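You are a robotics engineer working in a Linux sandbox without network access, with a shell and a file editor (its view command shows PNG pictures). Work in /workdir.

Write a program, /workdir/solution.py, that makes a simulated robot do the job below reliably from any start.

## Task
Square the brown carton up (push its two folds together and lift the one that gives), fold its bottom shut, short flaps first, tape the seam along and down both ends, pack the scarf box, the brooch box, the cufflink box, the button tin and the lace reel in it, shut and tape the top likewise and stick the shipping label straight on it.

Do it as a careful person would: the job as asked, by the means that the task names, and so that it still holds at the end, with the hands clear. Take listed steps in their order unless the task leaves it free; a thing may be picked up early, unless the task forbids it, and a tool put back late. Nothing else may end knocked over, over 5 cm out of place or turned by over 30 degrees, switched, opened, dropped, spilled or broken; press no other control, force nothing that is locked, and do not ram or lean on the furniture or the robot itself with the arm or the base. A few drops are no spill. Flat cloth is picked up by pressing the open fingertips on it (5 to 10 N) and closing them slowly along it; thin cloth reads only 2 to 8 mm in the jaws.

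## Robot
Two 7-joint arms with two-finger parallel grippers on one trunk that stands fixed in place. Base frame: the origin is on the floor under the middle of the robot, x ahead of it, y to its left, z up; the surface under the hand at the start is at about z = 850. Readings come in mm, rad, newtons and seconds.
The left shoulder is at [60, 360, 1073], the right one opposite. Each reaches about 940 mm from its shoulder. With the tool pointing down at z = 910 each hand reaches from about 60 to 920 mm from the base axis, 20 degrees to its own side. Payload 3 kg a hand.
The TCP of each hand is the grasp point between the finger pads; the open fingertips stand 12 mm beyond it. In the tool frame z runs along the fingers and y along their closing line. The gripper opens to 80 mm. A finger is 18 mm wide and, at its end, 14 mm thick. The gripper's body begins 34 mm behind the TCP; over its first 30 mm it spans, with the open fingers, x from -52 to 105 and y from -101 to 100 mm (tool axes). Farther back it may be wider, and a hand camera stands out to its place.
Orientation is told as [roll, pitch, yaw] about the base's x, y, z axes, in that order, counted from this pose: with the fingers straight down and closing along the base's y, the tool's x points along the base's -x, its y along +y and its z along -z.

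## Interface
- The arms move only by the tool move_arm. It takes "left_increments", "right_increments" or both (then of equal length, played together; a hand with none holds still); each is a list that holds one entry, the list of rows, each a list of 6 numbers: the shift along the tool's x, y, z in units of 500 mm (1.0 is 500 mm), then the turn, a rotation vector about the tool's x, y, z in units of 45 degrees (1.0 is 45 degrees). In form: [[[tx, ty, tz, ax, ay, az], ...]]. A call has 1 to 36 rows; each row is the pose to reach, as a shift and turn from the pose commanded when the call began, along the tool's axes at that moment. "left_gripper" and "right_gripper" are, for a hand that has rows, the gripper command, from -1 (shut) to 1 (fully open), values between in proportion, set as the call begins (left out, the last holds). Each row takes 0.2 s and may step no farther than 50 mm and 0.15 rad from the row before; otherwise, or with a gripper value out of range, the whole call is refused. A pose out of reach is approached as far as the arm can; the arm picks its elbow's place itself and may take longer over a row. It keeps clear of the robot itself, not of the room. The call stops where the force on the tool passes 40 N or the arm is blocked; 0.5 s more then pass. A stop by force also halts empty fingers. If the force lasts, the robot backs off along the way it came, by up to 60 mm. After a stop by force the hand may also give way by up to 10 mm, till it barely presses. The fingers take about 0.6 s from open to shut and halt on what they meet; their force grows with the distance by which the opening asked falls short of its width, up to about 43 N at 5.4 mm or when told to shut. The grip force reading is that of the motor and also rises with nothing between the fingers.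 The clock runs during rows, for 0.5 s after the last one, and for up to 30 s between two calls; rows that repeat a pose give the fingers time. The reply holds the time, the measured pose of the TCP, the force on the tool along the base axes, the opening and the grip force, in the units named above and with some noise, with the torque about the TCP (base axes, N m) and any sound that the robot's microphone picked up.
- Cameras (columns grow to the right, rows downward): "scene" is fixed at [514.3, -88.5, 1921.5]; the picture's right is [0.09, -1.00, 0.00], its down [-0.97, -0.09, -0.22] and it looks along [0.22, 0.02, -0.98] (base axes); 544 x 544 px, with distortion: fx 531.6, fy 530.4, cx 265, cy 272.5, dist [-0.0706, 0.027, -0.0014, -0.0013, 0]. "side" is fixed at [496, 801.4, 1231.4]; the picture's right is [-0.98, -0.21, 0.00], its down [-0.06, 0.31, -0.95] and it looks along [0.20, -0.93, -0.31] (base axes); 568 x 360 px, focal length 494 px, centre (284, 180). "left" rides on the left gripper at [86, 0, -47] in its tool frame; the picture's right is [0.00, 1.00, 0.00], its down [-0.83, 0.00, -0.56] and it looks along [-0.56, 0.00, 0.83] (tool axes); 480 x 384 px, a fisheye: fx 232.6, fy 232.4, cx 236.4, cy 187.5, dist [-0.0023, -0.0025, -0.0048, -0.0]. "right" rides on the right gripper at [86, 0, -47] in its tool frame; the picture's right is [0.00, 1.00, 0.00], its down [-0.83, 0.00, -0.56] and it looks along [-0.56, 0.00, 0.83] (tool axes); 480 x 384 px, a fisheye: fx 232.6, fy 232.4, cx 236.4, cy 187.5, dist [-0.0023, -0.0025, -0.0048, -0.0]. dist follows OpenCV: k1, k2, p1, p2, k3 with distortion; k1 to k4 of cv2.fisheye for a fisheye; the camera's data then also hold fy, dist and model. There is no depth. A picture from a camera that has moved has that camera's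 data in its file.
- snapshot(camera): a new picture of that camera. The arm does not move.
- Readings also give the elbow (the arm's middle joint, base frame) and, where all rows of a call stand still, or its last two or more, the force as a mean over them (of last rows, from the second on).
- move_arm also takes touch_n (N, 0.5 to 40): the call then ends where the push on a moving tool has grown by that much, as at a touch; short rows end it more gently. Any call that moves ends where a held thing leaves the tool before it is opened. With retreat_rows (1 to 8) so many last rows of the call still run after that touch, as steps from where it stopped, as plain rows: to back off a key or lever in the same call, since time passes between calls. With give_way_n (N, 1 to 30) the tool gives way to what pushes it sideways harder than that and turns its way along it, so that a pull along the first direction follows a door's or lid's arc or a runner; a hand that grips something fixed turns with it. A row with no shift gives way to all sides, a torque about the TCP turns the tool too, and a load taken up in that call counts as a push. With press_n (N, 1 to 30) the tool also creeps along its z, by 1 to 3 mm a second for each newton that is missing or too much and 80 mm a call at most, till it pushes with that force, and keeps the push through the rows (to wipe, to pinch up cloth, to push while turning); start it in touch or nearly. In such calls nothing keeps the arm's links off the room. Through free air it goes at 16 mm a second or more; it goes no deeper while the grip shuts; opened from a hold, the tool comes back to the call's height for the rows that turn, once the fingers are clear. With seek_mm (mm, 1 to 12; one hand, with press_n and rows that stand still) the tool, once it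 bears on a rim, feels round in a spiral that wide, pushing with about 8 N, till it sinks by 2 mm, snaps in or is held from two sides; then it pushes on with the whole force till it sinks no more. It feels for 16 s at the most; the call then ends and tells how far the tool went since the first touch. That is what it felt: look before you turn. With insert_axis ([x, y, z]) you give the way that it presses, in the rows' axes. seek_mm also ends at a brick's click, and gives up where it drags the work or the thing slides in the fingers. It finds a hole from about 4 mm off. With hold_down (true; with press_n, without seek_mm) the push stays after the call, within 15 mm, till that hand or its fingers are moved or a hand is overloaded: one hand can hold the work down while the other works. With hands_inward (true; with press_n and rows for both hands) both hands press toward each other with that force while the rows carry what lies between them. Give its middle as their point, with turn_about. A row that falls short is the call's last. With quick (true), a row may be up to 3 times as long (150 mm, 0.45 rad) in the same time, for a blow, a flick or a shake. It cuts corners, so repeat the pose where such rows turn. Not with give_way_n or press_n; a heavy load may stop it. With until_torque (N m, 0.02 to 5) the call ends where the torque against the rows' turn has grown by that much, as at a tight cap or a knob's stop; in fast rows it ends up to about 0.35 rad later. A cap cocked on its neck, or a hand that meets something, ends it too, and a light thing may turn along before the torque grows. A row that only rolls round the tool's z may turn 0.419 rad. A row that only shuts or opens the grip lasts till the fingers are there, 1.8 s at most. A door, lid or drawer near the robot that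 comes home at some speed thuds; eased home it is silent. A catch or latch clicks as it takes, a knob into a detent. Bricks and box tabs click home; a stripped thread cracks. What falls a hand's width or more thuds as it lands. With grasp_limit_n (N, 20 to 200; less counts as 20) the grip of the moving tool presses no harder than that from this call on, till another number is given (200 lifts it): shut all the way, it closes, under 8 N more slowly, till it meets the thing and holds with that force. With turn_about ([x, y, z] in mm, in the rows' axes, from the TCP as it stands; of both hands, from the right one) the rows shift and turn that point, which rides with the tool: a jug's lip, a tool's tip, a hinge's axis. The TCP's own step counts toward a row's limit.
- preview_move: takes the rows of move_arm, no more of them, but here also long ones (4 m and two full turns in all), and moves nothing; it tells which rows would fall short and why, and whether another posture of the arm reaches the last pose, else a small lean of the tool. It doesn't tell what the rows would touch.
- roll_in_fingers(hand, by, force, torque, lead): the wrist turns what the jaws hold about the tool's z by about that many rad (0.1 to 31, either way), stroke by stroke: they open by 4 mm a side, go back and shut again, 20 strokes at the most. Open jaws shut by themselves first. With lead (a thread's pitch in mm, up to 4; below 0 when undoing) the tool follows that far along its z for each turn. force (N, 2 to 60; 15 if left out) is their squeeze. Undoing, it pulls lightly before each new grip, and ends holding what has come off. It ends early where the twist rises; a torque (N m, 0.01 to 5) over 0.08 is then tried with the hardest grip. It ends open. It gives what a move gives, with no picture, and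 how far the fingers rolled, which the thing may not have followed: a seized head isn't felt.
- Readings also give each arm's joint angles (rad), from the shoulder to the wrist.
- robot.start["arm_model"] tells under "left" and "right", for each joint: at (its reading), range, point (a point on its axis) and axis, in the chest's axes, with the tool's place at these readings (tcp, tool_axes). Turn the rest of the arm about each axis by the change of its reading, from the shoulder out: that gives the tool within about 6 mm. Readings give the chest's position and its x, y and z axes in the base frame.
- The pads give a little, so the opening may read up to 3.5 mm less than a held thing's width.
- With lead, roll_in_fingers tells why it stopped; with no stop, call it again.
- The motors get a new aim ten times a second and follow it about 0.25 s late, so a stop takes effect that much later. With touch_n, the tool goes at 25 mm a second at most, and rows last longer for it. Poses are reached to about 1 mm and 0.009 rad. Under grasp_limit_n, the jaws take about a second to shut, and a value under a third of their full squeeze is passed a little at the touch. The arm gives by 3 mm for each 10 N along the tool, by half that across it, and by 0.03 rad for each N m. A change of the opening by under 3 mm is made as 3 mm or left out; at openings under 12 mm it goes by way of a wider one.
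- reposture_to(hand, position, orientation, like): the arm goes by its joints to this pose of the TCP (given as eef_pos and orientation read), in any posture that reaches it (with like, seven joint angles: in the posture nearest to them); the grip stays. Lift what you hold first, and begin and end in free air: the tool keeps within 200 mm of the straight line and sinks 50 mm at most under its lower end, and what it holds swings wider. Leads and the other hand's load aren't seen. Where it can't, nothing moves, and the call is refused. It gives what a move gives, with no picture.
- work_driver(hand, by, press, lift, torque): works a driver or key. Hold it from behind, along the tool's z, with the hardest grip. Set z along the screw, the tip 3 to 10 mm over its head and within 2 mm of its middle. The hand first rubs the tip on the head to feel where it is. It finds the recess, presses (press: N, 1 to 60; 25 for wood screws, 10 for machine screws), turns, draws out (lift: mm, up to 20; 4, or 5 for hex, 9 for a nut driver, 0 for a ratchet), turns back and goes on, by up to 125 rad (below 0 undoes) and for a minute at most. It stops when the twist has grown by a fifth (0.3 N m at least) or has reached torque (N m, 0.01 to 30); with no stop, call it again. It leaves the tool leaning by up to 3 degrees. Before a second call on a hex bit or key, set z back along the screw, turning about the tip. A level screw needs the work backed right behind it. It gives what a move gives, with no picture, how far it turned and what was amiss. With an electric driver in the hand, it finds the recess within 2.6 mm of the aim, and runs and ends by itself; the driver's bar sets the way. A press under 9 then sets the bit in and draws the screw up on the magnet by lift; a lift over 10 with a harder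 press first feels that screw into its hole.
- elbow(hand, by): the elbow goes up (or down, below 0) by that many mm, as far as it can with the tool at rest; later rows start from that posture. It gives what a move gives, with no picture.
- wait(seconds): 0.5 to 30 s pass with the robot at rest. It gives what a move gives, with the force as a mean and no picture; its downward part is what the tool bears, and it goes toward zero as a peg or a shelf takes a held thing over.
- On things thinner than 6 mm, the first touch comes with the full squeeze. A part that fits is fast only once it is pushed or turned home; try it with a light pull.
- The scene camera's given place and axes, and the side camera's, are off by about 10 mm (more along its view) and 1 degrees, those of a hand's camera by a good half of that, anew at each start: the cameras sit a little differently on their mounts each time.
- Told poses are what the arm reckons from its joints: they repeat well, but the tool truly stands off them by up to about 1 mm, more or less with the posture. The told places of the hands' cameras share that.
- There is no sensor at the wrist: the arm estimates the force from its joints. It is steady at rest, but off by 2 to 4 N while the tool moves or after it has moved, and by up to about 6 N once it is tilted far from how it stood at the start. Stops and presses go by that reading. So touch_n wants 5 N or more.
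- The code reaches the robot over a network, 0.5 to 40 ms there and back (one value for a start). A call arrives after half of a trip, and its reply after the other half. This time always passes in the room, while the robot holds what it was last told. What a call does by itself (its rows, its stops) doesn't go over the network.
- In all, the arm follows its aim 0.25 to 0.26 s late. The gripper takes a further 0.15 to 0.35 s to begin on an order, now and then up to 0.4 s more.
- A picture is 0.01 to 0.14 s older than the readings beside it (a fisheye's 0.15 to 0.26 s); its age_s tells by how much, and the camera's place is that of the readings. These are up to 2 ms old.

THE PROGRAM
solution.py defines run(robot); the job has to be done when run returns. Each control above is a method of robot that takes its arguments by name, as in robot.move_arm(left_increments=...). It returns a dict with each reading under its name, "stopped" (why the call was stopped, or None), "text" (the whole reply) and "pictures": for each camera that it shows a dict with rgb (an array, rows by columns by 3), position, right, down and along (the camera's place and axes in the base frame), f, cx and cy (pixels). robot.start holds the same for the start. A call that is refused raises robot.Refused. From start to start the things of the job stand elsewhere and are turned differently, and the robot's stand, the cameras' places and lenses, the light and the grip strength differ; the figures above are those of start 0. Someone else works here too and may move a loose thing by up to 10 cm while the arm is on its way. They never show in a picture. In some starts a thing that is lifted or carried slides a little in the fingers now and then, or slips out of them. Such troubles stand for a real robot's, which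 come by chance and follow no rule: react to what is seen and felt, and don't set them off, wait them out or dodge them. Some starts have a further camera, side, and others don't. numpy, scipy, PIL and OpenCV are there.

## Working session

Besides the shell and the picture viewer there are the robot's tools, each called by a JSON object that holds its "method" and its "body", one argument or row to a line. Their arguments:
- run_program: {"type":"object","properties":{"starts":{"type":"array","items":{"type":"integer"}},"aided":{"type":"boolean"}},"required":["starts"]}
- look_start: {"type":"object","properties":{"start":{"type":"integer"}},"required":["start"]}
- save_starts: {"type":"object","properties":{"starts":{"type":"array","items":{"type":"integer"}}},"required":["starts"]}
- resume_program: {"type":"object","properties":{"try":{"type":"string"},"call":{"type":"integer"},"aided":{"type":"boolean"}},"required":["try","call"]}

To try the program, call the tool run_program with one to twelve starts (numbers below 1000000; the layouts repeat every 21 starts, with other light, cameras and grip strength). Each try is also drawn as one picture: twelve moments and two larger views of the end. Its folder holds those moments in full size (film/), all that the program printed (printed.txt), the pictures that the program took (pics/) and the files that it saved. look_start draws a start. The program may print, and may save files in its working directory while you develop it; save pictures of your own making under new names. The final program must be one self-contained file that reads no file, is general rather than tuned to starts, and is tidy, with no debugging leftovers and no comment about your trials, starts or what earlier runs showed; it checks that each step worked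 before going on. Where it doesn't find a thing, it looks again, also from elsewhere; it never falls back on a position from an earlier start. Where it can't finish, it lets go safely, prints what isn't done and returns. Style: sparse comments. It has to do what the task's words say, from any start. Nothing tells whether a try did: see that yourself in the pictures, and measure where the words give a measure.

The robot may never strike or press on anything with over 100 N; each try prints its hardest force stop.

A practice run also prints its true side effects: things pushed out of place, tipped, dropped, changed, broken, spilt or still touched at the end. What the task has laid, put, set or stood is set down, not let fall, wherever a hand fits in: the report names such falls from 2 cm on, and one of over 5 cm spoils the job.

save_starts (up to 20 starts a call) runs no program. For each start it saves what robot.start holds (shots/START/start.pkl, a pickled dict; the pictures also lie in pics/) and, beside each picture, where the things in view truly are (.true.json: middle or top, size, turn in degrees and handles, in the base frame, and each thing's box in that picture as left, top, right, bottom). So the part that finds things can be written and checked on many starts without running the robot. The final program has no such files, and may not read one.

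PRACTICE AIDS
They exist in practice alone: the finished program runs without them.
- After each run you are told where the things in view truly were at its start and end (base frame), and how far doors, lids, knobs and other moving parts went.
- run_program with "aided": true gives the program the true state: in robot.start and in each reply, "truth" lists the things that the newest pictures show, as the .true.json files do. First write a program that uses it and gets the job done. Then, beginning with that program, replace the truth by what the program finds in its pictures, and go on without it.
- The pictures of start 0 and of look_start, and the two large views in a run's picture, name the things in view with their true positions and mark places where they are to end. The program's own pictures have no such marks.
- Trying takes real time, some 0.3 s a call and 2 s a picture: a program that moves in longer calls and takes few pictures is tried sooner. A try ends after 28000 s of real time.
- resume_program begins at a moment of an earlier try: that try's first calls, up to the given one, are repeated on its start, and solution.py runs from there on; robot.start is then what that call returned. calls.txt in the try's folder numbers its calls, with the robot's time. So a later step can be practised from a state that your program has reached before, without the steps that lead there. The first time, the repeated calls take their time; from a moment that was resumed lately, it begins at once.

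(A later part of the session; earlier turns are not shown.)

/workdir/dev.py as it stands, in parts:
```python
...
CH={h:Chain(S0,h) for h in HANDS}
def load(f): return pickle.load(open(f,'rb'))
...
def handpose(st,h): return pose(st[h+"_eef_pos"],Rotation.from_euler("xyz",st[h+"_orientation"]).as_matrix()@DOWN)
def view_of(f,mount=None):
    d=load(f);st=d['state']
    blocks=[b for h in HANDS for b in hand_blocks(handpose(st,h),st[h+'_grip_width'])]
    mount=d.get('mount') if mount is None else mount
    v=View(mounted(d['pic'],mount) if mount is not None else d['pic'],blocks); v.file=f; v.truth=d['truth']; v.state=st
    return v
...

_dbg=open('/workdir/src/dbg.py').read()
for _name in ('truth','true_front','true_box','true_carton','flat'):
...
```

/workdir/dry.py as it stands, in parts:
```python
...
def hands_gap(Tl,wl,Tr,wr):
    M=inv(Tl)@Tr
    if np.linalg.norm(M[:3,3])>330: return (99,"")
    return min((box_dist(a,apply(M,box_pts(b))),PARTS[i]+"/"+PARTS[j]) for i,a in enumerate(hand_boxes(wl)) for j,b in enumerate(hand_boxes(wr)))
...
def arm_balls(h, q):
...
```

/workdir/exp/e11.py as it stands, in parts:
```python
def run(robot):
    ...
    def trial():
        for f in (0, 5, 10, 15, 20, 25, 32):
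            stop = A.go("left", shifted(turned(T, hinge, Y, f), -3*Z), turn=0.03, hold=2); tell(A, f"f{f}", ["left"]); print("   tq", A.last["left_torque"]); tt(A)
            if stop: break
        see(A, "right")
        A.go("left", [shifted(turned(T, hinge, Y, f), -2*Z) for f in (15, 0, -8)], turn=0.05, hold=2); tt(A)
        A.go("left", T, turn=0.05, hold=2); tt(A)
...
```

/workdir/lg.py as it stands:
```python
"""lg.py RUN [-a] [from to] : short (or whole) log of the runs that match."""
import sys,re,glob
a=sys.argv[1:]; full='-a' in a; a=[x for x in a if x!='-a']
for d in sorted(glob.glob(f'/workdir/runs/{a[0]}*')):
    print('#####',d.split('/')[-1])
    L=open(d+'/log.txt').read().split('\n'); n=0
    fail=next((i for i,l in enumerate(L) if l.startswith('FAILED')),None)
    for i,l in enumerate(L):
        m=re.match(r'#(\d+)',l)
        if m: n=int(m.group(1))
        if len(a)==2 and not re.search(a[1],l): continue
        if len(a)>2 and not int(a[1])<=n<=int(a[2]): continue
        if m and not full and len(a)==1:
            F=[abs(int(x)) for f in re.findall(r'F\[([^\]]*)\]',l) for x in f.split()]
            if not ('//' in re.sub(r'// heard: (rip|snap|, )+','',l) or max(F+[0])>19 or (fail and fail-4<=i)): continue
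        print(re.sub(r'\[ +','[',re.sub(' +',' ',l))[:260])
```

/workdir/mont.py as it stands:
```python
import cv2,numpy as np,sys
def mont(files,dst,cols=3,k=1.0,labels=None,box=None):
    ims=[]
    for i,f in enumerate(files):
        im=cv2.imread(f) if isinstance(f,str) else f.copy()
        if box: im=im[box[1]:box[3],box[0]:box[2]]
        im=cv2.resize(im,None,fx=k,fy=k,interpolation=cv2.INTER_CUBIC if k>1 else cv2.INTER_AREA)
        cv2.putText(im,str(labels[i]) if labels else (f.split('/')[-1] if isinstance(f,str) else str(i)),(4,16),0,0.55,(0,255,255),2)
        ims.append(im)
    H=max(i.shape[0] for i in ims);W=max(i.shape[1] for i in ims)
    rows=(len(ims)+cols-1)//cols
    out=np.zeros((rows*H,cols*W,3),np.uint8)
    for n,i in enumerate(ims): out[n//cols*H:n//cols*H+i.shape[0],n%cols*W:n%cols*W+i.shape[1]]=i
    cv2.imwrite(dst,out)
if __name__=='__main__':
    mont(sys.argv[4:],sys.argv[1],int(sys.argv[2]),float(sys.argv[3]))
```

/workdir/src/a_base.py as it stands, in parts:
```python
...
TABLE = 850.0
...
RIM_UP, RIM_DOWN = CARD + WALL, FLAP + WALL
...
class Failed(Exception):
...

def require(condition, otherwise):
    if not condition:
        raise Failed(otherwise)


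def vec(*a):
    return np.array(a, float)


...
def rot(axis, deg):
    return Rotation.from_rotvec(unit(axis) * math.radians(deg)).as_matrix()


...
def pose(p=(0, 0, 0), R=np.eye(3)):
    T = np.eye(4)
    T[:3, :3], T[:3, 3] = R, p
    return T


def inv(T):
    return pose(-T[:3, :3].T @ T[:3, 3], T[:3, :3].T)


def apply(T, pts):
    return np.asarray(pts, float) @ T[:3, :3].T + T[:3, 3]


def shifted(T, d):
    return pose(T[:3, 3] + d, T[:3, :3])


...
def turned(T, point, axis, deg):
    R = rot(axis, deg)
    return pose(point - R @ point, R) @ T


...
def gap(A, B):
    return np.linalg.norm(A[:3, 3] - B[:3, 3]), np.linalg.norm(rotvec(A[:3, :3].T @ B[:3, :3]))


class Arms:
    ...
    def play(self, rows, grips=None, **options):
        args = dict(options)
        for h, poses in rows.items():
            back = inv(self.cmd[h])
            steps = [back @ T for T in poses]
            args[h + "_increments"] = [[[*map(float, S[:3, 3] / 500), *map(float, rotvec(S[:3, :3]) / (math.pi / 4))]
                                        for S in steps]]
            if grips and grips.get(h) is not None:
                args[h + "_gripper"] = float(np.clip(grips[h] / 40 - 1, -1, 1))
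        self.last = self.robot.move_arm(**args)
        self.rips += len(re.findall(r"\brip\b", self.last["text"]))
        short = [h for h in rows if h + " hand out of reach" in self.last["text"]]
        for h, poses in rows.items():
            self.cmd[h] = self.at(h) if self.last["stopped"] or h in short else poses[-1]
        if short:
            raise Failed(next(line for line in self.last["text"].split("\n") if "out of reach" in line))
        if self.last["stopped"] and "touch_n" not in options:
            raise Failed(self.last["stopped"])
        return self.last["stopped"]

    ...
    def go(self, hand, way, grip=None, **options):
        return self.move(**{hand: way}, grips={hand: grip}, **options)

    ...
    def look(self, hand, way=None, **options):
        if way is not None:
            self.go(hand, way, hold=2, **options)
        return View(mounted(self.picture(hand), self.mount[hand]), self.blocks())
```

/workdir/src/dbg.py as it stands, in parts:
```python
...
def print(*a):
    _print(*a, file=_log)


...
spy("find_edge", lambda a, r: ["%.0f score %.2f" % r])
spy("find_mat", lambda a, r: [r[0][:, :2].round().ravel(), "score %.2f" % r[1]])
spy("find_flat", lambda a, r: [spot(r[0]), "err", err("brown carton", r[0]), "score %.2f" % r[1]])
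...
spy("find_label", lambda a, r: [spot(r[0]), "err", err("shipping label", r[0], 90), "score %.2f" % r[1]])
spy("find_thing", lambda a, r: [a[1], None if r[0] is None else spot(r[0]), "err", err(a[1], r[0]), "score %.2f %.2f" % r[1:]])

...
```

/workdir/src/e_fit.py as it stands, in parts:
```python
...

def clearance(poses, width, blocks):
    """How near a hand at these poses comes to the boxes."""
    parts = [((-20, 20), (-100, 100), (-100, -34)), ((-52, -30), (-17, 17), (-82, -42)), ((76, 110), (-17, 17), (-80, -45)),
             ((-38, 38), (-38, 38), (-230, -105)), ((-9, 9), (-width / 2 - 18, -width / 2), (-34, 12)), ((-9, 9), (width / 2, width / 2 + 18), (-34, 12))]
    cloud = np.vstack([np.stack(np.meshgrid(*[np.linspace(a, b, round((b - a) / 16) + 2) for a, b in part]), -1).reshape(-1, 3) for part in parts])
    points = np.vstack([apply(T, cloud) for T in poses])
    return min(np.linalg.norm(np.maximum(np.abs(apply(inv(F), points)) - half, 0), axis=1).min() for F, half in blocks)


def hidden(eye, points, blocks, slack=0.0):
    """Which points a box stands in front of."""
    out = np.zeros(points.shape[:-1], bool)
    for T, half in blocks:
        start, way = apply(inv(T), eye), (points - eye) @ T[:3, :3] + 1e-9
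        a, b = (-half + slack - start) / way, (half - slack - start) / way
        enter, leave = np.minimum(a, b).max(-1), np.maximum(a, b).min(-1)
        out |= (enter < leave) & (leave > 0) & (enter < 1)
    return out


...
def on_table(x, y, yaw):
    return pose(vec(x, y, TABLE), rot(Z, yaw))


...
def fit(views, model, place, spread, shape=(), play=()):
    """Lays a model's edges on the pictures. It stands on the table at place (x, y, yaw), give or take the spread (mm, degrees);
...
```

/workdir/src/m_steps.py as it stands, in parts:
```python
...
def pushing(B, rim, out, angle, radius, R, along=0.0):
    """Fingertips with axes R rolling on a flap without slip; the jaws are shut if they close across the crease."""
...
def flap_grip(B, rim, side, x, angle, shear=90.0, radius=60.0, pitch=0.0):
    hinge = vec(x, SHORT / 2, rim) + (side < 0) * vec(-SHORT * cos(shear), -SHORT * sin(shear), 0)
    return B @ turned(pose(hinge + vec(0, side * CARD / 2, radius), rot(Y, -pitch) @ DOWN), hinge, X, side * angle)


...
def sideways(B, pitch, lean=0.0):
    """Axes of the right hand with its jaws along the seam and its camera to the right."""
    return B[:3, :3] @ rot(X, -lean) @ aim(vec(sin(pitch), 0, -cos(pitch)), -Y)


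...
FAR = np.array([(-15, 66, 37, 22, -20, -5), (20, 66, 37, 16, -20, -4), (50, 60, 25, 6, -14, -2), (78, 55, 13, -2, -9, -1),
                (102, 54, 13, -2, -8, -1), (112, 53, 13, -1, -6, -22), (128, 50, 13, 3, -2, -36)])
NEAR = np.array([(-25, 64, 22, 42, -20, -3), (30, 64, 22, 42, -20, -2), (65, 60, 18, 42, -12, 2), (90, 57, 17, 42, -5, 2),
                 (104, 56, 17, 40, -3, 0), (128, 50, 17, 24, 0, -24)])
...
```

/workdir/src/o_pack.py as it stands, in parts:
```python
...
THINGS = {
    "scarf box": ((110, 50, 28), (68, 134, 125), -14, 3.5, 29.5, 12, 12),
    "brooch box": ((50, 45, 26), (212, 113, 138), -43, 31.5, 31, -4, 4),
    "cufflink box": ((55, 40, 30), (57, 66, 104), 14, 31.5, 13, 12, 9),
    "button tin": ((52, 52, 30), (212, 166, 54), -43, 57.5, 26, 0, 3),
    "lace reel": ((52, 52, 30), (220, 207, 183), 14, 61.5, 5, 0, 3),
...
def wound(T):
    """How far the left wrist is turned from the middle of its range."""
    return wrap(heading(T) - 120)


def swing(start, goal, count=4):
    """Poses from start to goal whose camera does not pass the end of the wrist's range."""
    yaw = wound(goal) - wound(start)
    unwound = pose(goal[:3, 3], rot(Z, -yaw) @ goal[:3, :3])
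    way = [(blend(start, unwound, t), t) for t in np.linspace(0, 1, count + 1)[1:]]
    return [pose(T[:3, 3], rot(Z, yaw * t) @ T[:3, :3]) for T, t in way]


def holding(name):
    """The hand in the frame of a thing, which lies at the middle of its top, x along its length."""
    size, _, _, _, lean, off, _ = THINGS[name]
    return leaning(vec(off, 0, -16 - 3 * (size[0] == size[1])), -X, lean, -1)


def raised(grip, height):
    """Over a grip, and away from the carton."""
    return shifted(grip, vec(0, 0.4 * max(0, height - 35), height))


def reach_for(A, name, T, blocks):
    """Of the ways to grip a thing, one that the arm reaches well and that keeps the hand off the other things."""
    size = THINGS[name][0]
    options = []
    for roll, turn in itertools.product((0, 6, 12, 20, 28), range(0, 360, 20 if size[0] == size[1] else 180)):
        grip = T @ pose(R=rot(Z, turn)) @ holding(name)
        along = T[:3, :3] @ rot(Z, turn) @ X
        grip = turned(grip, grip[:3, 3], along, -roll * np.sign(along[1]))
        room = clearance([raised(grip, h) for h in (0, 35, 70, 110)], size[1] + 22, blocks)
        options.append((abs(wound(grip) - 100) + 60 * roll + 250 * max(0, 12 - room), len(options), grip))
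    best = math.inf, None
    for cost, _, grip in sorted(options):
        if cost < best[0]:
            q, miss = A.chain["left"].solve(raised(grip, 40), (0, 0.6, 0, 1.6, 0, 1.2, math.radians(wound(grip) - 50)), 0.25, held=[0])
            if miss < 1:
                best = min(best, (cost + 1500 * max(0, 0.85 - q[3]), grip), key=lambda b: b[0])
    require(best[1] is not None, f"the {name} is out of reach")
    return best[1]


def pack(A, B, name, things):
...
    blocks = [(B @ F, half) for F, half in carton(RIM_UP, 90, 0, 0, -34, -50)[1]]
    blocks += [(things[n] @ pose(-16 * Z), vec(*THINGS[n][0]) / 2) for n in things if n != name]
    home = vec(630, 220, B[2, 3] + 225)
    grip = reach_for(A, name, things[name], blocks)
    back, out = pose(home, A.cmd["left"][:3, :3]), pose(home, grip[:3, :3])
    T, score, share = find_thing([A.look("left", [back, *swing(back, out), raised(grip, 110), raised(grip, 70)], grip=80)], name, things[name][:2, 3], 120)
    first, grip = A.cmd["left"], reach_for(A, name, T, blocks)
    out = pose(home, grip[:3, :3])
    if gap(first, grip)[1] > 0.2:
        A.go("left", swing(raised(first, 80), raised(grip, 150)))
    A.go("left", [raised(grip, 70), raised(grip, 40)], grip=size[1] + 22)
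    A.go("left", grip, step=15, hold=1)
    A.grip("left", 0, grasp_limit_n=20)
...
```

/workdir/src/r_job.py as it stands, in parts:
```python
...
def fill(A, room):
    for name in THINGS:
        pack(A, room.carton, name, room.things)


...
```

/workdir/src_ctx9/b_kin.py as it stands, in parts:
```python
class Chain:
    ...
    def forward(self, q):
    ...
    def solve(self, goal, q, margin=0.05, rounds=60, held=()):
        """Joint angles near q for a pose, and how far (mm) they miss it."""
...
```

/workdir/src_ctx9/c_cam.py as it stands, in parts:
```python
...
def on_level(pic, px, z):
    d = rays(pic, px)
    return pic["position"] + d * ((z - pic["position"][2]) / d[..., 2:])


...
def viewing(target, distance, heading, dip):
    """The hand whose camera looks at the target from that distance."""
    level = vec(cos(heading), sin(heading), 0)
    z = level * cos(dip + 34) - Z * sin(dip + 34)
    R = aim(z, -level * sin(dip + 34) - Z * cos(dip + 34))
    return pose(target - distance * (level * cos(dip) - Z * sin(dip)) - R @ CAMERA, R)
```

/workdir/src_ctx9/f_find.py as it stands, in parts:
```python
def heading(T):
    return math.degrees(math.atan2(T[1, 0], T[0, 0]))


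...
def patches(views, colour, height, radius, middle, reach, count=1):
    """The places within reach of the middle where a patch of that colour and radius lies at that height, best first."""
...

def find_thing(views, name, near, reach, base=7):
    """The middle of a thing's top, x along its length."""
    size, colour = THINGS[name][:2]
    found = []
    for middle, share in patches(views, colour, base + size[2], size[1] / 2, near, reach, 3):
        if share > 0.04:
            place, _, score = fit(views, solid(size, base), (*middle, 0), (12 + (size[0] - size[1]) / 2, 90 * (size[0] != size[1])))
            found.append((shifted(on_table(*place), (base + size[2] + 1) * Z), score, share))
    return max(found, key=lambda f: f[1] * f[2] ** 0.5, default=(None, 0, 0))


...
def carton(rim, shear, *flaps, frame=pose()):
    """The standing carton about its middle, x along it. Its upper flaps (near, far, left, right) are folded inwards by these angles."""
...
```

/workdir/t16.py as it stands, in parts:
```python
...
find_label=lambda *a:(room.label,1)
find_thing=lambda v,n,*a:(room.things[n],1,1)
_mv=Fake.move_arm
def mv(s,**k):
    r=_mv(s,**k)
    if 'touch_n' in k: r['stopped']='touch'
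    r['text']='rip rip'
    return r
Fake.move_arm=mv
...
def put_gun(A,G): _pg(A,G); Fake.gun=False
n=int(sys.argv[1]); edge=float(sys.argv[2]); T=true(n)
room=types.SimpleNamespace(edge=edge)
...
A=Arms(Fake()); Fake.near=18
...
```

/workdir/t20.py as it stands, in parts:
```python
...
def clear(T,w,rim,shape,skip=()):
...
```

```bash
cd /workdir && python3 lg.py 072_start22 -a 246 263 | cut -c1-200; python3 lg.py 072_start27 -a 56 73 | cut -c1-200
```

```text
##### 072_start22
#246 555s retake_top:893 |l [619 -81 1159] F[-1 0 0] w65.8 :: W89 t[0 0 -50 -41] at [678 -94 902] 156
#247 558s retake_top:893 reposture_to |l [667 126 1175] F[0 0 0] w65.8 q[-0.4 0.5 1. 1.4 -0.4 1.5 0.2] :: W89 t[0 0 -51 -] at [678 -94 902] 156
#248 561s retake_top:894 |l [720 7 1001] F[0 0 1] w50.7 :: W89 t[0 0 -51 -41] at [677 -94 902] 156
#249 563s retake_top:895 |l [721 8 1002] F[0 1 2] w3.4 g39 :: W89 t[0 0 -50 -37] at [677 -94 903] 156
#250 566s retake_top:896 |l [697 50 1005] F[0 2 0] w3.4 |r [588 -146 1006] F[-1 -3 6] w3.4 :: W89 t[0 0 -32 -30] at [678 -52 903] 168
#251 569s release:758 |r [587 -146 1006] F[-1 -1 2] w40.3 :: W89 t[0 0 -32 -30] at [677 -54 903] 169
#252 570s release:759 |r [556 -171 1038] F[2 -1 -1] w40.3 :: W89 t[0 0 -32 -30] at [678 -53 903] 169
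#253 574s fold_flaps:863 |r [667 -205 1084] F[1 0 -1] w40.3 :: W89 t[0 0 -32 -30] at [678 -54 903] 169
#254 575s regrip:842 |l [696 49 1005] F[0 -1 1] w40.3 :: W89 t[0 0 -32 -31] at [678 -53 902] 169
#255 577s regrip:843 |l [609 63 1008] F[0 0 1] w40.3 :: W89 t[0 0 -32 -31] at [678 -53 902] 169
#256 579s regrip:844 |l [609 63 1007] F[0 1 2] w3.4 g39 :: W89 t[0 0 -32 -26] at [677 -54 902] 169
#257 580s fold_short:833 |r [809 -119 1064] F[-1 -1 0] w0.0 g28 :: W89 t[0 0 -32 -26] at [678 -54 902] 169
#258 582s fold_short:834 |l [606 43 1014] F[-1 0 2] w3.4 |r [822 -50 1042] F[1 0 0] w0.0 :: W89 t[0 0 - -6] at [679 -54 903] 169
#259 585s fold_short:836 |l [606 42 1014] F[0 2 -1] w3.4 |r [783 -43 1043] F[-1 1 -3] w0.0 :: W89 t[0 0 -32 -5] at [678 -54 903] 169
#260 586s fold_short:836 |l [606 41 1014] F[-1 1 1] w3.4 |r [766 -42 1034] F[0 -1 -2] w0.0 :: W89 t[0 0 -32 -5] at [679 -54 903] 169
#261 588s fold_short:836 |l [605 40 1014] F[0 0 0] w3.4 |r [751 -45 1020] F[-1 -1 0] w0.0 :: W89 t[0 0 -32 -4] at [679 -54 903] 169
#262 589s fold_short:836 |l [606 39 1014] F[0 0 -1] w3.4 |r [741 -48 1002] F[0 -2 0] w0.0 :: W89 t[0 0 -32 -3] at [679 -54 903] 169
#263 591s fold_short:836 |l [605 39 1014] F[0 1 0] w3.4 |r [737 -51 993] F[2 0 14] w0.0 :: W89 t[0 0 -32 -2] at [679 -54 903] 169
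##### 072_start27
#56 111s take_flaps:773 |l [657 1 1087] F[-2 -3 0] w3.4 g24 |r [534 -158 1087] F[0 2 -2] w3.4 g24 :: W53 b[-1 -0 -0 -0] t[- - - 1] at [628 -70 977] 15
#57 119s overshear:786 |l [652 34 1081] F[2 6 4] w3.9 |r [738 -107 1080] F[-7 -10 5] w4.3 :: W135 b[-1 -0 -26 -27] t[- - - 2] at [728 -27 976] 18
#58 122s overshear:787 |r [637 -192 1078] F[1 4 2] w3.4 :: W88 b[-1 -0 -29 -30] t[- - - 0] at [677 -72 976] 16
#59 126s overshear:789 |l [703 56 1050] F[1 0 4] w3.4 |r [583 -189 1049] F[-1 2 3] w3.4 :: W89 b[-1 -0 -68 -68] t[- - 1 0] at [676 -74 976] -11
#60 128s overshear:790 |l [698 34 1078] F[-1 -1 4] w3.4 |r [587 -167 1077] F[-2 0 0] w3.4 :: W89 b[-1 -0 -33 -34] t[- - - 0] at [676 -73 976] -11
#61 130s release:758 |r [587 -167 1077] F[-2 0 -2] w40.5 :: W84 b[-1 -0 -33 -34] t[- - - 0] at [670 -72 977] -11
#62 132s release:759 |r [557 -190 1110] F[0 2 -2] w40.5 :: W84 b[-1 -0 -33 -34] t[- - - 0] at [670 -72 976] -11
=== 2 shut_bottom t=131.5
#63 135s fold_flaps:863 |r [668 -224 1157] F[-2 1 1] w40.5 :: W84 b[-1 -0 -33 -34] t[- - - 0] at [670 -72 977] -11
#64 137s regrip:842 |l [698 35 1078] F[-1 -1 0] w40.5 :: W84 b[-1 -0 -33 -33] t[- - - 0] at [670 -71 976] -11
#65 139s regrip:843 |l [610 44 1080] F[0 0 -1] w40.5 :: W84 b[-1 -0 -33 -33] t[0 - - 0] at [670 -71 976] -11
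#66 141s regrip:844 |l [610 44 1081] F[0 -1 3] w3.4 g24 :: W83 b[-1 -0 -33 -26] t[0 - - 0] at [668 -71 977] -11
#67 142s fold_short:833 |r [809 -138 1136] F[-2 0 0] w0.0 g17 :: W83 b[-1 -0 -33 -26] t[- - - 0] at [668 -71 977] -11
#68 144s fold_short:834 |l [606 24 1087] F[-1 0 1] w3.4 |r [823 -69 1115] F[0 0 1] w0.0 :: W82 b[-1 -0 -33 -6] t[0 - - -] at [668 -72 977] -11
#69 147s fold_short:836 |l [606 23 1087] F[-1 0 1] w3.4 |r [784 -61 1116] F[-1 0 0] w0.0 :: W82 b[-1 0 -33 -5] t[0 - - -] at [668 -71 977] -11
#70 148s fold_short:836 |l [605 22 1087] F[-2 0 1] w3.4 |r [765 -60 1110] F[3 3 6] w0.0 :: W83 b[-1 8 -33 -4] t[0 - - -] at [667 -73 976] -11
#71 150s fold_short:836 |l [606 21 1087] F[-1 -2 1] w3.4 |r [750 -61 1104] F[0 5 16] w0.0 :: W84 b[-1 20 -33 -4] t[0 - - -] at [667 -75 976] -12
#72 151s fold_short:836 |l [606 20 1087] F[6 -4 0] w3.8 |r [737 -60 1094] F[-12 9 28] w0.0 :: W85 b[-1 33 -33 -5] t[- -0 - -] at [667 -77 977] -13
#73 153s fold_short:836 |l [606 19 1087] F[2 -4 -3] w3.5 |r [736 -70 1068] F[1 4 17] w0.0 :: W107 b[-1 64 -37 -3] t[- -0 - -] at [701 -75 976] -10
```

```bash
cd /workdir && cat >> dev.py <<'E'
def replies(run):
    return {r['n']:r for r in map(json.loads,open(glob.glob(f'/workdir/runs/{run}*')[0]+'/replies.txt'))}
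E
python3 lg.py 072_start22 -a 216 221 | cut -c1-150; python3 - <<'E'
exec(open('dev.py').read()); exec(open('dry.py').read())
R=replies('072_start22')
for n in (217,218,219):
    r=R[n]; T=handpose(r,'left'); print(n,T[:3,3],'z',T[:3,2],'y',T[:3,1],r['left_torque'])
    for t in r['truth']:
        if t['name'] in THINGS: print('   ',t['name'],t['centre'],t['yaw'],t.get('tilt'),apply(inv(T),t['centre']))
R=replies('072_start23')
for n in (201,222,223,224):
    r=R[n]; T=handpose(r,'left'); q=np.array(r['left_joint angles']); print(n,T[:3,3],'z',T[:3,2],'x',T[:3,0],q,r['left_elbow'])
    B=on_table(697,-36,-23)
    bl=[(B@F,h) for F,h in carton(RIM_UP,90,0,0,-41,-50)[1]]
    d=sorted((round(np.linalg.norm(np.maximum(np.abs(apply(inv(F),c))-h,0))-rr),nm,i,c.round().tolist()) for c,rr,nm in arm_balls('left',q) for i,(F,h) in enumerate(bl))
    print(d[:3]); print(CH['left'].forward(q)[1][3:].round())
E
```

```text
##### 072_start22
#216 480s pack:1095 |l [738 314 1034] F[1 0 1] w80.1 :: W89 t[0 0 -51 -] at [677 -92 902] 157
#217 481s pack:1096 |l [739 270 923] F[0 0 1] w61.9 :: W89 t[0 0 -51 -] at [677 -92 902] 156
#218 482s pack:1097 |l [739 268 892] F[-2 1 21] w61.1 :: W89 t[0 0 -51 -] at [677 -92 902] 157
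#219 485s pack:1098 |l [739 269 888] F[-3 2 12] w43.2 g18 :: W89 t[0 0 -51 -] at [677 -93 902] 157
#220 492s pack:1101 |l [628 221 1075] F[0 -1 2] w40.3 :: W89 t[0 0 -51 -] at [677 -92 902] 157
#221 495s pack:1101 |l [678 -89 1074] F[0 -1 0] w40.3 :: W89 t[0 0 -51 -41] at [677 -93 902] 157
217 [738.9 269.7 922.6] z [ 0.45 -0.23 -0.86] y [ 0.53 -0.71  0.47] [-0.03, 0.03, -0.13]
    scarf box [670.0, -109.0, 867.0] -113.0 0 [-312.68  206.12  104.86]
    brooch box [659.0, -132.0, 894.0] 67.0 0 [-330.57  229.27   81.98]
    cufflink box [735.0, 263.0, 873.0] 36.0 0 [-17.07 -20.53  42.51]
    button tin [706.0, 140.0, 873.0] 36.0 0 [-119.82   51.38   58.02]
    lace reel [784.0, 197.0, 873.0] 36.0 0 [-25.75  52.1   80.01]
218 [739.2 268.4 891.5] z [ 0.45 -0.22 -0.87] y [ 0.53 -0.71  0.46] [0.52, 0.62, -0.09]
    scarf box [670.0, -109.0, 867.0] -113.0 0 [-305.55  221.35   73.92]
    brooch box [659.0, -133.0, 894.0] 67.0 0 [-324.    244.93   50.92]
    cufflink box [735.0, 263.0, 873.0] 36.0 0 [-10.32  -6.81  15.36]
    button tin [706.0, 140.0, 873.0] 36.0 0 [-112.94   65.54   29.66]
    lace reel [784.0, 197.0, 873.0] 36.0 0 [-18.92  66.35  51.84]
219 [738.7 268.7 887.9] z [ 0.45 -0.23 -0.86] y [ 0.53 -0.71  0.46] [0.08, 0.17, -0.18]
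    scarf box [670.0, -109.0, 868.0] -113.0 0 [-303.37  224.45   73.21]
    brooch box [659.0, -133.0, 894.0] 67.0 0 [-322.    247.85   51.34]
    cufflink box [736.0, 261.0, 873.0] 37.0 0 [-10.02  -2.82  13.43]
    button tin [708.0, 136.0, 873.0] 36.0 0 [-112.91   71.75   29.61]
    lace reel [786.0, 192.0, 873.0] 36.0 0 [-19.48  72.72  51.72]
201 [763.9 211.8 880.1] z [ 0.07  0.51 -0.86] x [0.11 0.85 0.51] [-0.22  1.05  0.88  1.29 -1.26  1.49 -0.87] [367.0, 364.1, 1184.9]
[(-9, 'j6', 5, [635.0, 121.0, 1056.0]), (-2, 'j7', 5, [752.0, 122.0, 1031.0]), (2, 'j6', 1, [635.0, 121.0, 1056.0])]
[[ 367.  365. 1185.]
 [ 689.  163. 1086.]
 [ 689.  163. 1086.]
 [ 757.  161.  965.]]
222 [844.4 207.9 920.4] z [ 0.22  0.38 -0.9 ] x [0.45 0.78 0.44] [-0.15  1.14  0.87  0.99 -1.26  1.36 -1.41] [374.9, 343.9, 1158.0]
[(20, 'j6', 5, [687.0, 133.0, 1081.0]), (27, 'paddle', 5, [678.0, 122.0, 1074.0]), (39, 'paddle', 5, [654.0, 143.0, 1085.0])]
[[ 375.  344. 1158.]
 [ 731.  184. 1113.]
 [ 731.  184. 1113.]
 [ 823.  171. 1011.]]
223 [848.  213.4 885.4] z [ 0.22  0.38 -0.9 ] x [0.44 0.78 0.44] [-0.16  1.2   0.88  0.98 -1.32  1.33 -1.38] [379.9, 345.9, 1139.1]
[(-7, 'j6', 5, [690.0, 139.0, 1045.0]), (-3, 'paddle', 5, [681.0, 129.0, 1039.0]), (11, 'paddle', 5, [657.0, 149.0, 1050.0])]
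[[ 380.  347. 1139.]
 [ 735.  190. 1078.]
 [ 735.  190. 1078.]
 [ 826.  175.  974.]]
224 [847.7 212.7 885.6] z [ 0.22  0.39 -0.9 ] x [0.44 0.78 0.45] [-0.15  1.2   0.87  0.99 -1.32  1.32 -1.37] [378.9, 346.0, 1139.0]
[(-8, 'j6', 5, [689.0, 138.0, 1045.0]), (-4, 'paddle', 5, [680.0, 128.0, 1039.0]), (11, 'paddle', 5, [656.0, 148.0, 1050.0])]
[[ 379.  346. 1139.]
 [ 734.  189. 1078.]
 [ 734.  189. 1078.]
 [ 825.  174.  975.]]
```

```bash
cd /workdir && python3 - <<'E'
s=open('src/m_steps.py').read()
a=s.index('FAR = '); b=s.index('NEAR = ')
s=s[:a]+'''FAR = np.array([(-15, 53, 37, 22, -20, -5), (20, 54, 37, 16, -20, -4), (50, 54, 25, 6, -14, -2), (78, 54, 13, -2, -9, -1),
                (102, 54, 13, -2, -8, -1), (112, 53, 13, -1, -6, -22), (128, 50, 13, 3, -2, -36)])
'''+s[b:]
open('src/m_steps.py','w').write(s)
E
python3 - <<'E'
__name__='x'; exec(open('/workdir/t20.py').read().replace("open('d","open('/workdir/d"))
def show(out,table,hx,hp,other,angs):
    for ang in angs:
        r,y,pitch,lean,la=(np.interp(ang,table[:,0],c) for c in table.T[1:])
        T=pushing(B,rim,out,ang,r,sideways(B,pitch,lean),out[0]*y)
        L=flap_grip(B,rim,1,hx,la,pitch=hp)
        shape=(90,ang,other,la,-33) if out[0]<0 else (90,other,ang,la,-33)
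        g=hands_gap(L,3.4,T,0)
        tips=apply(T,[(a,b,12) for a in (-9,9) for b in (-14,14)])
        F=carton(rim,*shape)[1][3 if out[0]>0 else 1][0]
        print(ang,(T[:3,3]-rim*Z).round(),clear(T,0,rim,shape,['nearF' if out[0]<0 else 'farF']),round(g[0]),g[1],'tips r,n',(apply(inv(F),tips)[:,[2,1]]+(37.5,-1.75)).round().astype(int).tolist())
show(X,FAR,-88,20,0,(-15,0,15,30,45,60,75,90,102,112,128))
show(-X,NEAR,50,8,60,(-25,0,15,30,45,60,75,90,102,112,128))
E
```

```text
-15 [139.  31.  75.] [] 75 black/bar tips r,n [[86, 22], [70, -1], [80, 23], [64, 1]]
0 [123.  32.  78.] [] 65 black/bar tips r,n [[79, 26], [71, 0], [73, 26], [64, 0]]
15 [106.  32.  77.] [] 53 black/bar tips r,n [[71, 29], [71, 1], [65, 27], [65, -1]]
30 [90. 28. 71.] [] 45 black/bar tips r,n [[62, 28], [70, 1], [57, 25], [66, -1]]
45 [77. 23. 60.] [] 42 black/bar tips r,n [[53, 24], [70, 2], [49, 21], [66, -2]]
60 [66. 18. 45.] [] 43 black/bar tips r,n [[45, 17], [69, 2], [44, 14], [67, -2]]
75 [59. 12. 28.] ['cam/rightF 6'] 42 bar/bar tips r,n [[41, 8], [68, 1], [40, 5], [68, -1]]
90 [56. 11. 12.] ['cam/rightF -2'] 40 bar/bar tips r,n [[40, 1], [68, 2], [40, -1], [68, 0]]
102 [57. 11.  3.] ['cam/rightF -1'] 41 bar/bar tips r,n [[40, 1], [67, 8], [40, -1], [67, 6]]
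112 [59. 12. -3.] ['cam/rightF -1'] 49 bar/bar tips r,n [[39, 1], [64, 12], [39, -1], [65, 10]]
128 [ 65.  13. -12.] ['cam/rightF -2'] 71 bar/bar tips r,n [[36, 0], [59, 16], [36, 0], [59, 16]]
-25 [-165.   22.   65.] [] 79 cam/bar tips r,n [[81, -1], [74, 25], [75, 1], [68, 28]]
0 [-132.   22.   73.] [] 60 cam/f2 tips r,n [[81, 0], [63, 21], [75, 0], [57, 21]]
15 [-112.   22.   72.] [] 46 cam/f2 tips r,n [[81, 1], [59, 16], [75, -1], [53, 15]]
30 [-92.  22.  65.] [] 39 cam/black tips r,n [[81, 2], [55, 11], [75, -2], [50, 8]]
45 [-77.  20.  52.] [] 25 cam/black tips r,n [[78, 2], [51, 4], [74, -2], [47, 0]]
60 [-69.  14.  40.] ['cam/rightF 2'] 19 cam/black tips r,n [[75, 7], [48, 2], [73, 4], [46, -2]]
75 [-65.  15.  29.] ['cam/rightF 0'] 18 cam/black tips r,n [[70, 14], [45, 1], [69, 11], [44, -1]]
90 [-65.  15.  18.] ['cam/rightF 0', 'black/leftF 8'] 27 cam/bar tips r,n [[64, 19], [43, 1], [64, 18], [43, -1]]
102 [-65.  16.   9.] ['cam/rightF -2', 'black/leftF 8'] 28 cam/bar tips r,n [[59, 23], [42, 1], [59, 22], [42, -1]]
112 [-67.  16.   2.] ['cam/rightF -2'] 31 bar/bar tips r,n [[55, 24], [40, 0], [56, 23], [40, 0]]
128 [-72.  17.  -7.] ['cam/rightF 0'] 38 bar/bar tips r,n [[49, 25], [36, 0], [49, 25], [36, 0]]
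```

```bash
cd /workdir && python3 - <<'E'
s=open('src/a_base.py').read()
s=s.replace('''def require(''','''class Slipped(Failed):
    pass


def require(''')
s=s.replace('''        if self.last["stopped"] and "touch_n" not in options:''','''        if "left the tool" in (self.last["stopped"] or ""):
            raise Slipped("it slipped out of the fingers")
        if self.last["stopped"] and "touch_n" not in options:''')
open('src/a_base.py','w').write(s)

s=open('src/e_fit.py').read()
a=s.index('def clearance'); b=s.index('def hidden')
s=s[:a]+'''def hand_points(poses, width):
    parts = [((-20, 20), (-100, 100), (-100, -34)), ((-52, -30), (-17, 17), (-82, -42)), ((76, 110), (-17, 17), (-80, -45)),
             ((-38, 38), (-38, 38), (-230, -105)), ((-9, 9), (-width / 2 - 16, -width / 2), (-34, 12)), ((-9, 9), (width / 2, width / 2 + 16), (-34, 12))]
    cloud = np.vstack([np.stack(np.meshgrid(*[np.linspace(a, b, round((b - a) / 16) + 2) for a, b in part]), -1).reshape(-1, 3) for part in parts])
    return np.vstack([apply(T, cloud) for T in poses])


def clearance(points, blocks):
    """How near the points come to the boxes; below zero inside."""
    gaps = [np.abs(apply(inv(F), points)) - half for F, half in blocks]
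    return min(((np.linalg.norm(np.maximum(g, 0), axis=1) + np.minimum(g.max(1), 0)).min() for g in gaps), default=math.inf)


'''+s[b:]
open('src/e_fit.py','w').write(s)

s=open('src/o_pack.py').read()
a=s.index('def raised')
s=s[:a]+'''def raised(grip, height):
    """Over a grip, and away from the carton."""
    return shifted(grip, vec(0, 0.4 * max(0, height - 35), height))


def reach_for(A, name, T, walls, others):
    """Of the ways to grip a thing, one that the arm reaches well and that keeps it off the rest. Returns the hand and the thing's width in it."""
    size, chain, options = THINGS[name][0], A.chain["left"], []
    for roll, turn in itertools.product((0, 6, 12, 20), range(0, 360, 20 if size[0] == size[1] else 90 if size[0] < 60 else 180)):
        grip, along, width = T @ pose(R=rot(Z, turn)) @ holding(name), T[:3, :3] @ rot(Z, turn) @ X, size[turn % 180 == 0]
        grip = turned(grip, grip[:3, 3], along, -roll * np.sign(along[1]))
        points = hand_points([raised(grip, h) for h in (0, 35, 70, 110)], width + 20)
        cost = abs(wound(grip) - 100) + 2 * roll**2 + 80 * max(0, 10 - clearance(points, walls)) + 40 * max(0, 3 - clearance(points, others))
        options.append((cost, len(options), grip, width))
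    best = math.inf, None, None
    for cost, _, grip, width in sorted(options):
        if cost < best[0]:
            q, miss = chain.solve(raised(grip, 40), (0, 0.6, 0, 1.6, 0, 1.2, math.radians(wound(grip) - 50)), 0.25, held=[0])
            _, points, axes = chain.forward(q)
            wrist = points[5] - 40 * Z + np.outer((-80, -40, 0, 40, 80), axes[5])
            cost += 1500 * max(0, 0.85 - q[3]) + 30 * max(0, 70 - clearance(wrist, walls))
            if miss < 1 and cost < best[0]:
                best = cost, grip, width
    require(best[1] is not None, f"the {name} is out of reach")
    return best[1:]


def over(A, T):
    """Takes the left hand to a high pose without winding its wrist up."""
    here = A.cmd["left"]
    up = shifted(here, max(0, TABLE + 225 - here[2, 3]) * Z)
    return [up, *swing(up, T)]


def search(A, room, name):
    """Looks for a thing from several sides. Returns its frame, or None if it lies in the carton."""
    B, size, colour = room.carton, *THINGS[name][:2]
    for target, side in (((680, 130), -20), ((720, 330), 0), ((800, 150), 20), ((620, 480), 20)):
        view = A.look("left", over(A, viewing(vec(*target, TABLE), 360, side, 68)), grip=80)
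        view.blocks += [(B @ F, half) for F, half in carton(RIM_UP, 90, 0, 0, -36, -50)[1]]
        found = [find_thing([view], name, target, 210, base) for base in (0, 7)]
        T, score = next((f for f in found[1:] if f[0] is not None and on_mat(room, f[0])), found[0])
        if score > SURE:
            return T
        if side < 0:
            view = A.look("left", over(A, viewing(apply(B, 50 * Z), 280, heading(B) - 10, 72)))
            if patches([view], colour, 45, size[1] / 2, B[:2, 3], 80)[0][1] > 0.15:
                return None
    raise Failed(f"the {name} isn't to be seen")


def on_mat(room, T):
    return cv2.pointPolygonTest(room.mat[:, :2].astype(np.float32), (float(T[0, 3]), float(T[1, 3])), False) > 0


def pick(A, room, name):
    """Takes a thing if it still lies near its place. Returns its width in the fingers, or None."""
    T = room.things[name]
    walls = [(room.carton @ F, half) for F, half in carton(RIM_UP, 90, 0, 0, -38, -50)[1]]
    others = [(F @ pose(-THINGS[n][0][2] / 2 * Z), vec(*THINGS[n][0]) / 2) for n, F in room.things.items() if n != name]
    for _ in range(3):
        grip, width = reach_for(A, name, T, walls, others)
        view = A.look("left", [*over(A, raised(grip, 170)), raised(grip, 70)], grip=80)
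        before, (T, score) = T, find_thing([view], name, T[:2, 3], 120, 7 * on_mat(room, T))
        if score < SURE:
            return None
        if gap(before, T)[0] < 20:
            break
    grip, width = reach_for(A, name, T, walls, others)
    if gap(A.cmd["left"], grip)[1] > 0.5:
        A.go("left", over(A, raised(grip, 170)))
    A.go("left", [raised(grip, 70), raised(grip, 35)], grip=width + 20)
    A.go("left", grip, step=12, hold=1)
    if abs(A.grip("left", 0, grasp_limit_n=20) - width + 1) < 4:
        return width
    A.grip("left", width + 25)
    A.go("left", raised(grip, 70))
    return None


def put_in(A, B, name, width):
    size, _, y, base, lean, _, drop = THINGS[name]
    place = B @ pose(vec(0, y, base + size[2] + drop), rot(Z, -90 if lean > 10 else -100)) @ holding(name)
    here, above = A.cmd["left"], shifted(place, (TABLE + 225 - place[2, 3]) * Z)
    A.go("left", [raised(here, 35), raised(here, 110)])
    A.go("left", over(A, shifted(above, vec(-20, 220, 0))) + [above])
    A.go("left", shifted(place, 40 * Z), step=20)
    A.go("left", place, step=5, touch_n=12)
    A.grip("left", width + 14)
    A.go("left", [shifted(A.cmd["left"], 30 * Z), above], step=20)


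def pack(A, room, name):
    for _ in range(4):
        width = pick(A, room, name)
        if width:
            try:
                put_in(A, room.carton, name, width)
                break
            except Slipped:
                A.go("left", A.cmd["left"], hold=8)
        room.things[name] = search(A, room, name)
        if room.things[name] is None:
            break
    else:
        raise Failed(f"the {name} can't be carried")
    del room.things[name]
'''
open('src/o_pack.py','w').write(s)
s=open('src/r_job.py').read()
s=s.replace("pack(A, room.carton, name, room.things)","pack(A, room, name)")
open('src/r_job.py','w').write(s)
s=open('src/f_find.py').read()
s=s.replace('''(base + size[2] + 1) * Z), score, share))
    return max(found, key=lambda f: f[1] * f[2] ** 0.5, default=(None, 0, 0))''','''(base + size[2] + 1) * Z), score * share**0.5))
    return max(found, key=lambda f: f[1], default=(None, 0))''').replace('''"""The middle of a thing's top, x along its length."""''','''"""The middle of a thing's top, x along its length, and how well both its edges and its colour fit."""''')
s=s.replace("def find_thing(","SURE = 0.16\n\n\ndef find_thing(")
open('src/f_find.py','w').write(s)
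s=open('src/dbg.py').read()
s=s.replace('"score %.2f %.2f" % r[1:]])','"score %.2f" % r[1]])')
open('src/dbg.py','w').write(s)
s=open('t16.py').read()
s=s.replace("(room.things[n],1,1)","(room.things[n],1)").replace("    r['text']='rip rip'","    r['text']='rip rip'\n    if 'grasp_limit_n' in k and k['grasp_limit_n']==20: r['left_grip_width']=W[0]-1")
s=s.replace("n=int(sys.argv[1])","W=[0]\n_rf=reach_for\ndef reach_for(*a):\n    r=_rf(*a); W[0]=r[1]; return r\nn=int(sys.argv[1])")
open('t16.py','w').write(s)
E
cat > t25.py <<'E'
exec(open('dev.py').read())
import time
# scores of things in all fill / survey pictures, present or not
for d in sorted(glob.glob('runs/072*')):
    for f in sorted(glob.glob(d+'/p*_left.pkl')):
        n=int(f.split('/p')[-1][:2])
        if not (n in (1,4) or n>=22): continue
        v=view_of(f, load(sorted(glob.glob(d+'/p*_left.pkl'))[-1])['mount']); T={t['name']:t for t in v.truth}
        c=on_level(v.pic,(238,170),880)[:2]; s=''
        for name in THINGS:
            F,sc=find_thing([v],name,c,210)
            t=T.get(name); e=np.linalg.norm(F[:2,3]-t['centre'][:2]) if t and F is not None else -1
            s+=f" {name[:3]} {sc:.2f}{'*' if 0<=e<8 else ' ' if t else '-'}"
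        print(d[-7:],n,s)
E
python3 t25.py
```

```text
start22 1  sca 0.36* bro 0.28* cuf 0.30* but 0.43* lac 0.40*
start22 23  sca 0.37* bro 0.15  cuf 0.26* but 0.33* lac 0.42*
start22 24  sca 0.00  bro 0.43* cuf 0.40* but 0.35* lac 0.10 
start22 25  sca 0.04  bro 0.09  cuf 0.28* but 0.06  lac 0.39*
start22 26  sca 0.00  bro 0.10  cuf 0.00  but 0.35* lac 0.37*
start22 27  sca 0.07  bro 0.08  cuf 0.05  but 0.06  lac 0.39*
start22 28  sca 0.00  bro 0.09  cuf 0.04  but 0.06  lac 0.11 
start23 1  sca 0.30* bro 0.35* cuf 0.29* but 0.32* lac 0.37*
start23 22  sca 0.30* bro 0.13  cuf 0.27* but 0.30* lac 0.41*
start23 23  sca 0.00  bro 0.35* cuf 0.27* but 0.24* lac 0.44*
start23 24  sca 0.07  bro 0.10  cuf 0.27* but 0.26* lac 0.43*
start23 25  sca 0.00  bro 0.08  cuf 0.00  but 0.36* lac 0.45*
start23 26  sca 0.11  bro 0.07  cuf 0.00  but 0.00  lac 0.41*
start23 27  sca 0.00  bro 0.10  cuf 0.06  but 0.06  lac 0.14 
start27 1  sca 0.33* bro 0.40* cuf 0.28* but 0.39* lac 0.43*
start37 1  sca 0.30* bro 0.34* cuf 0.09  but 0.40* lac 0.05 
start37 22  sca 0.34* bro 0.13  cuf 0.27* but 0.30* lac 0.42*
start37 23  sca 0.00  bro 0.38* cuf 0.29* but 0.28* lac 0.44*
start37 24  sca 0.12  bro 0.09  cuf 0.30* but 0.31* lac 0.42*
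start37 25  sca 0.22  bro 0.19* cuf 0.10  but 0.00  lac 0.12 
```

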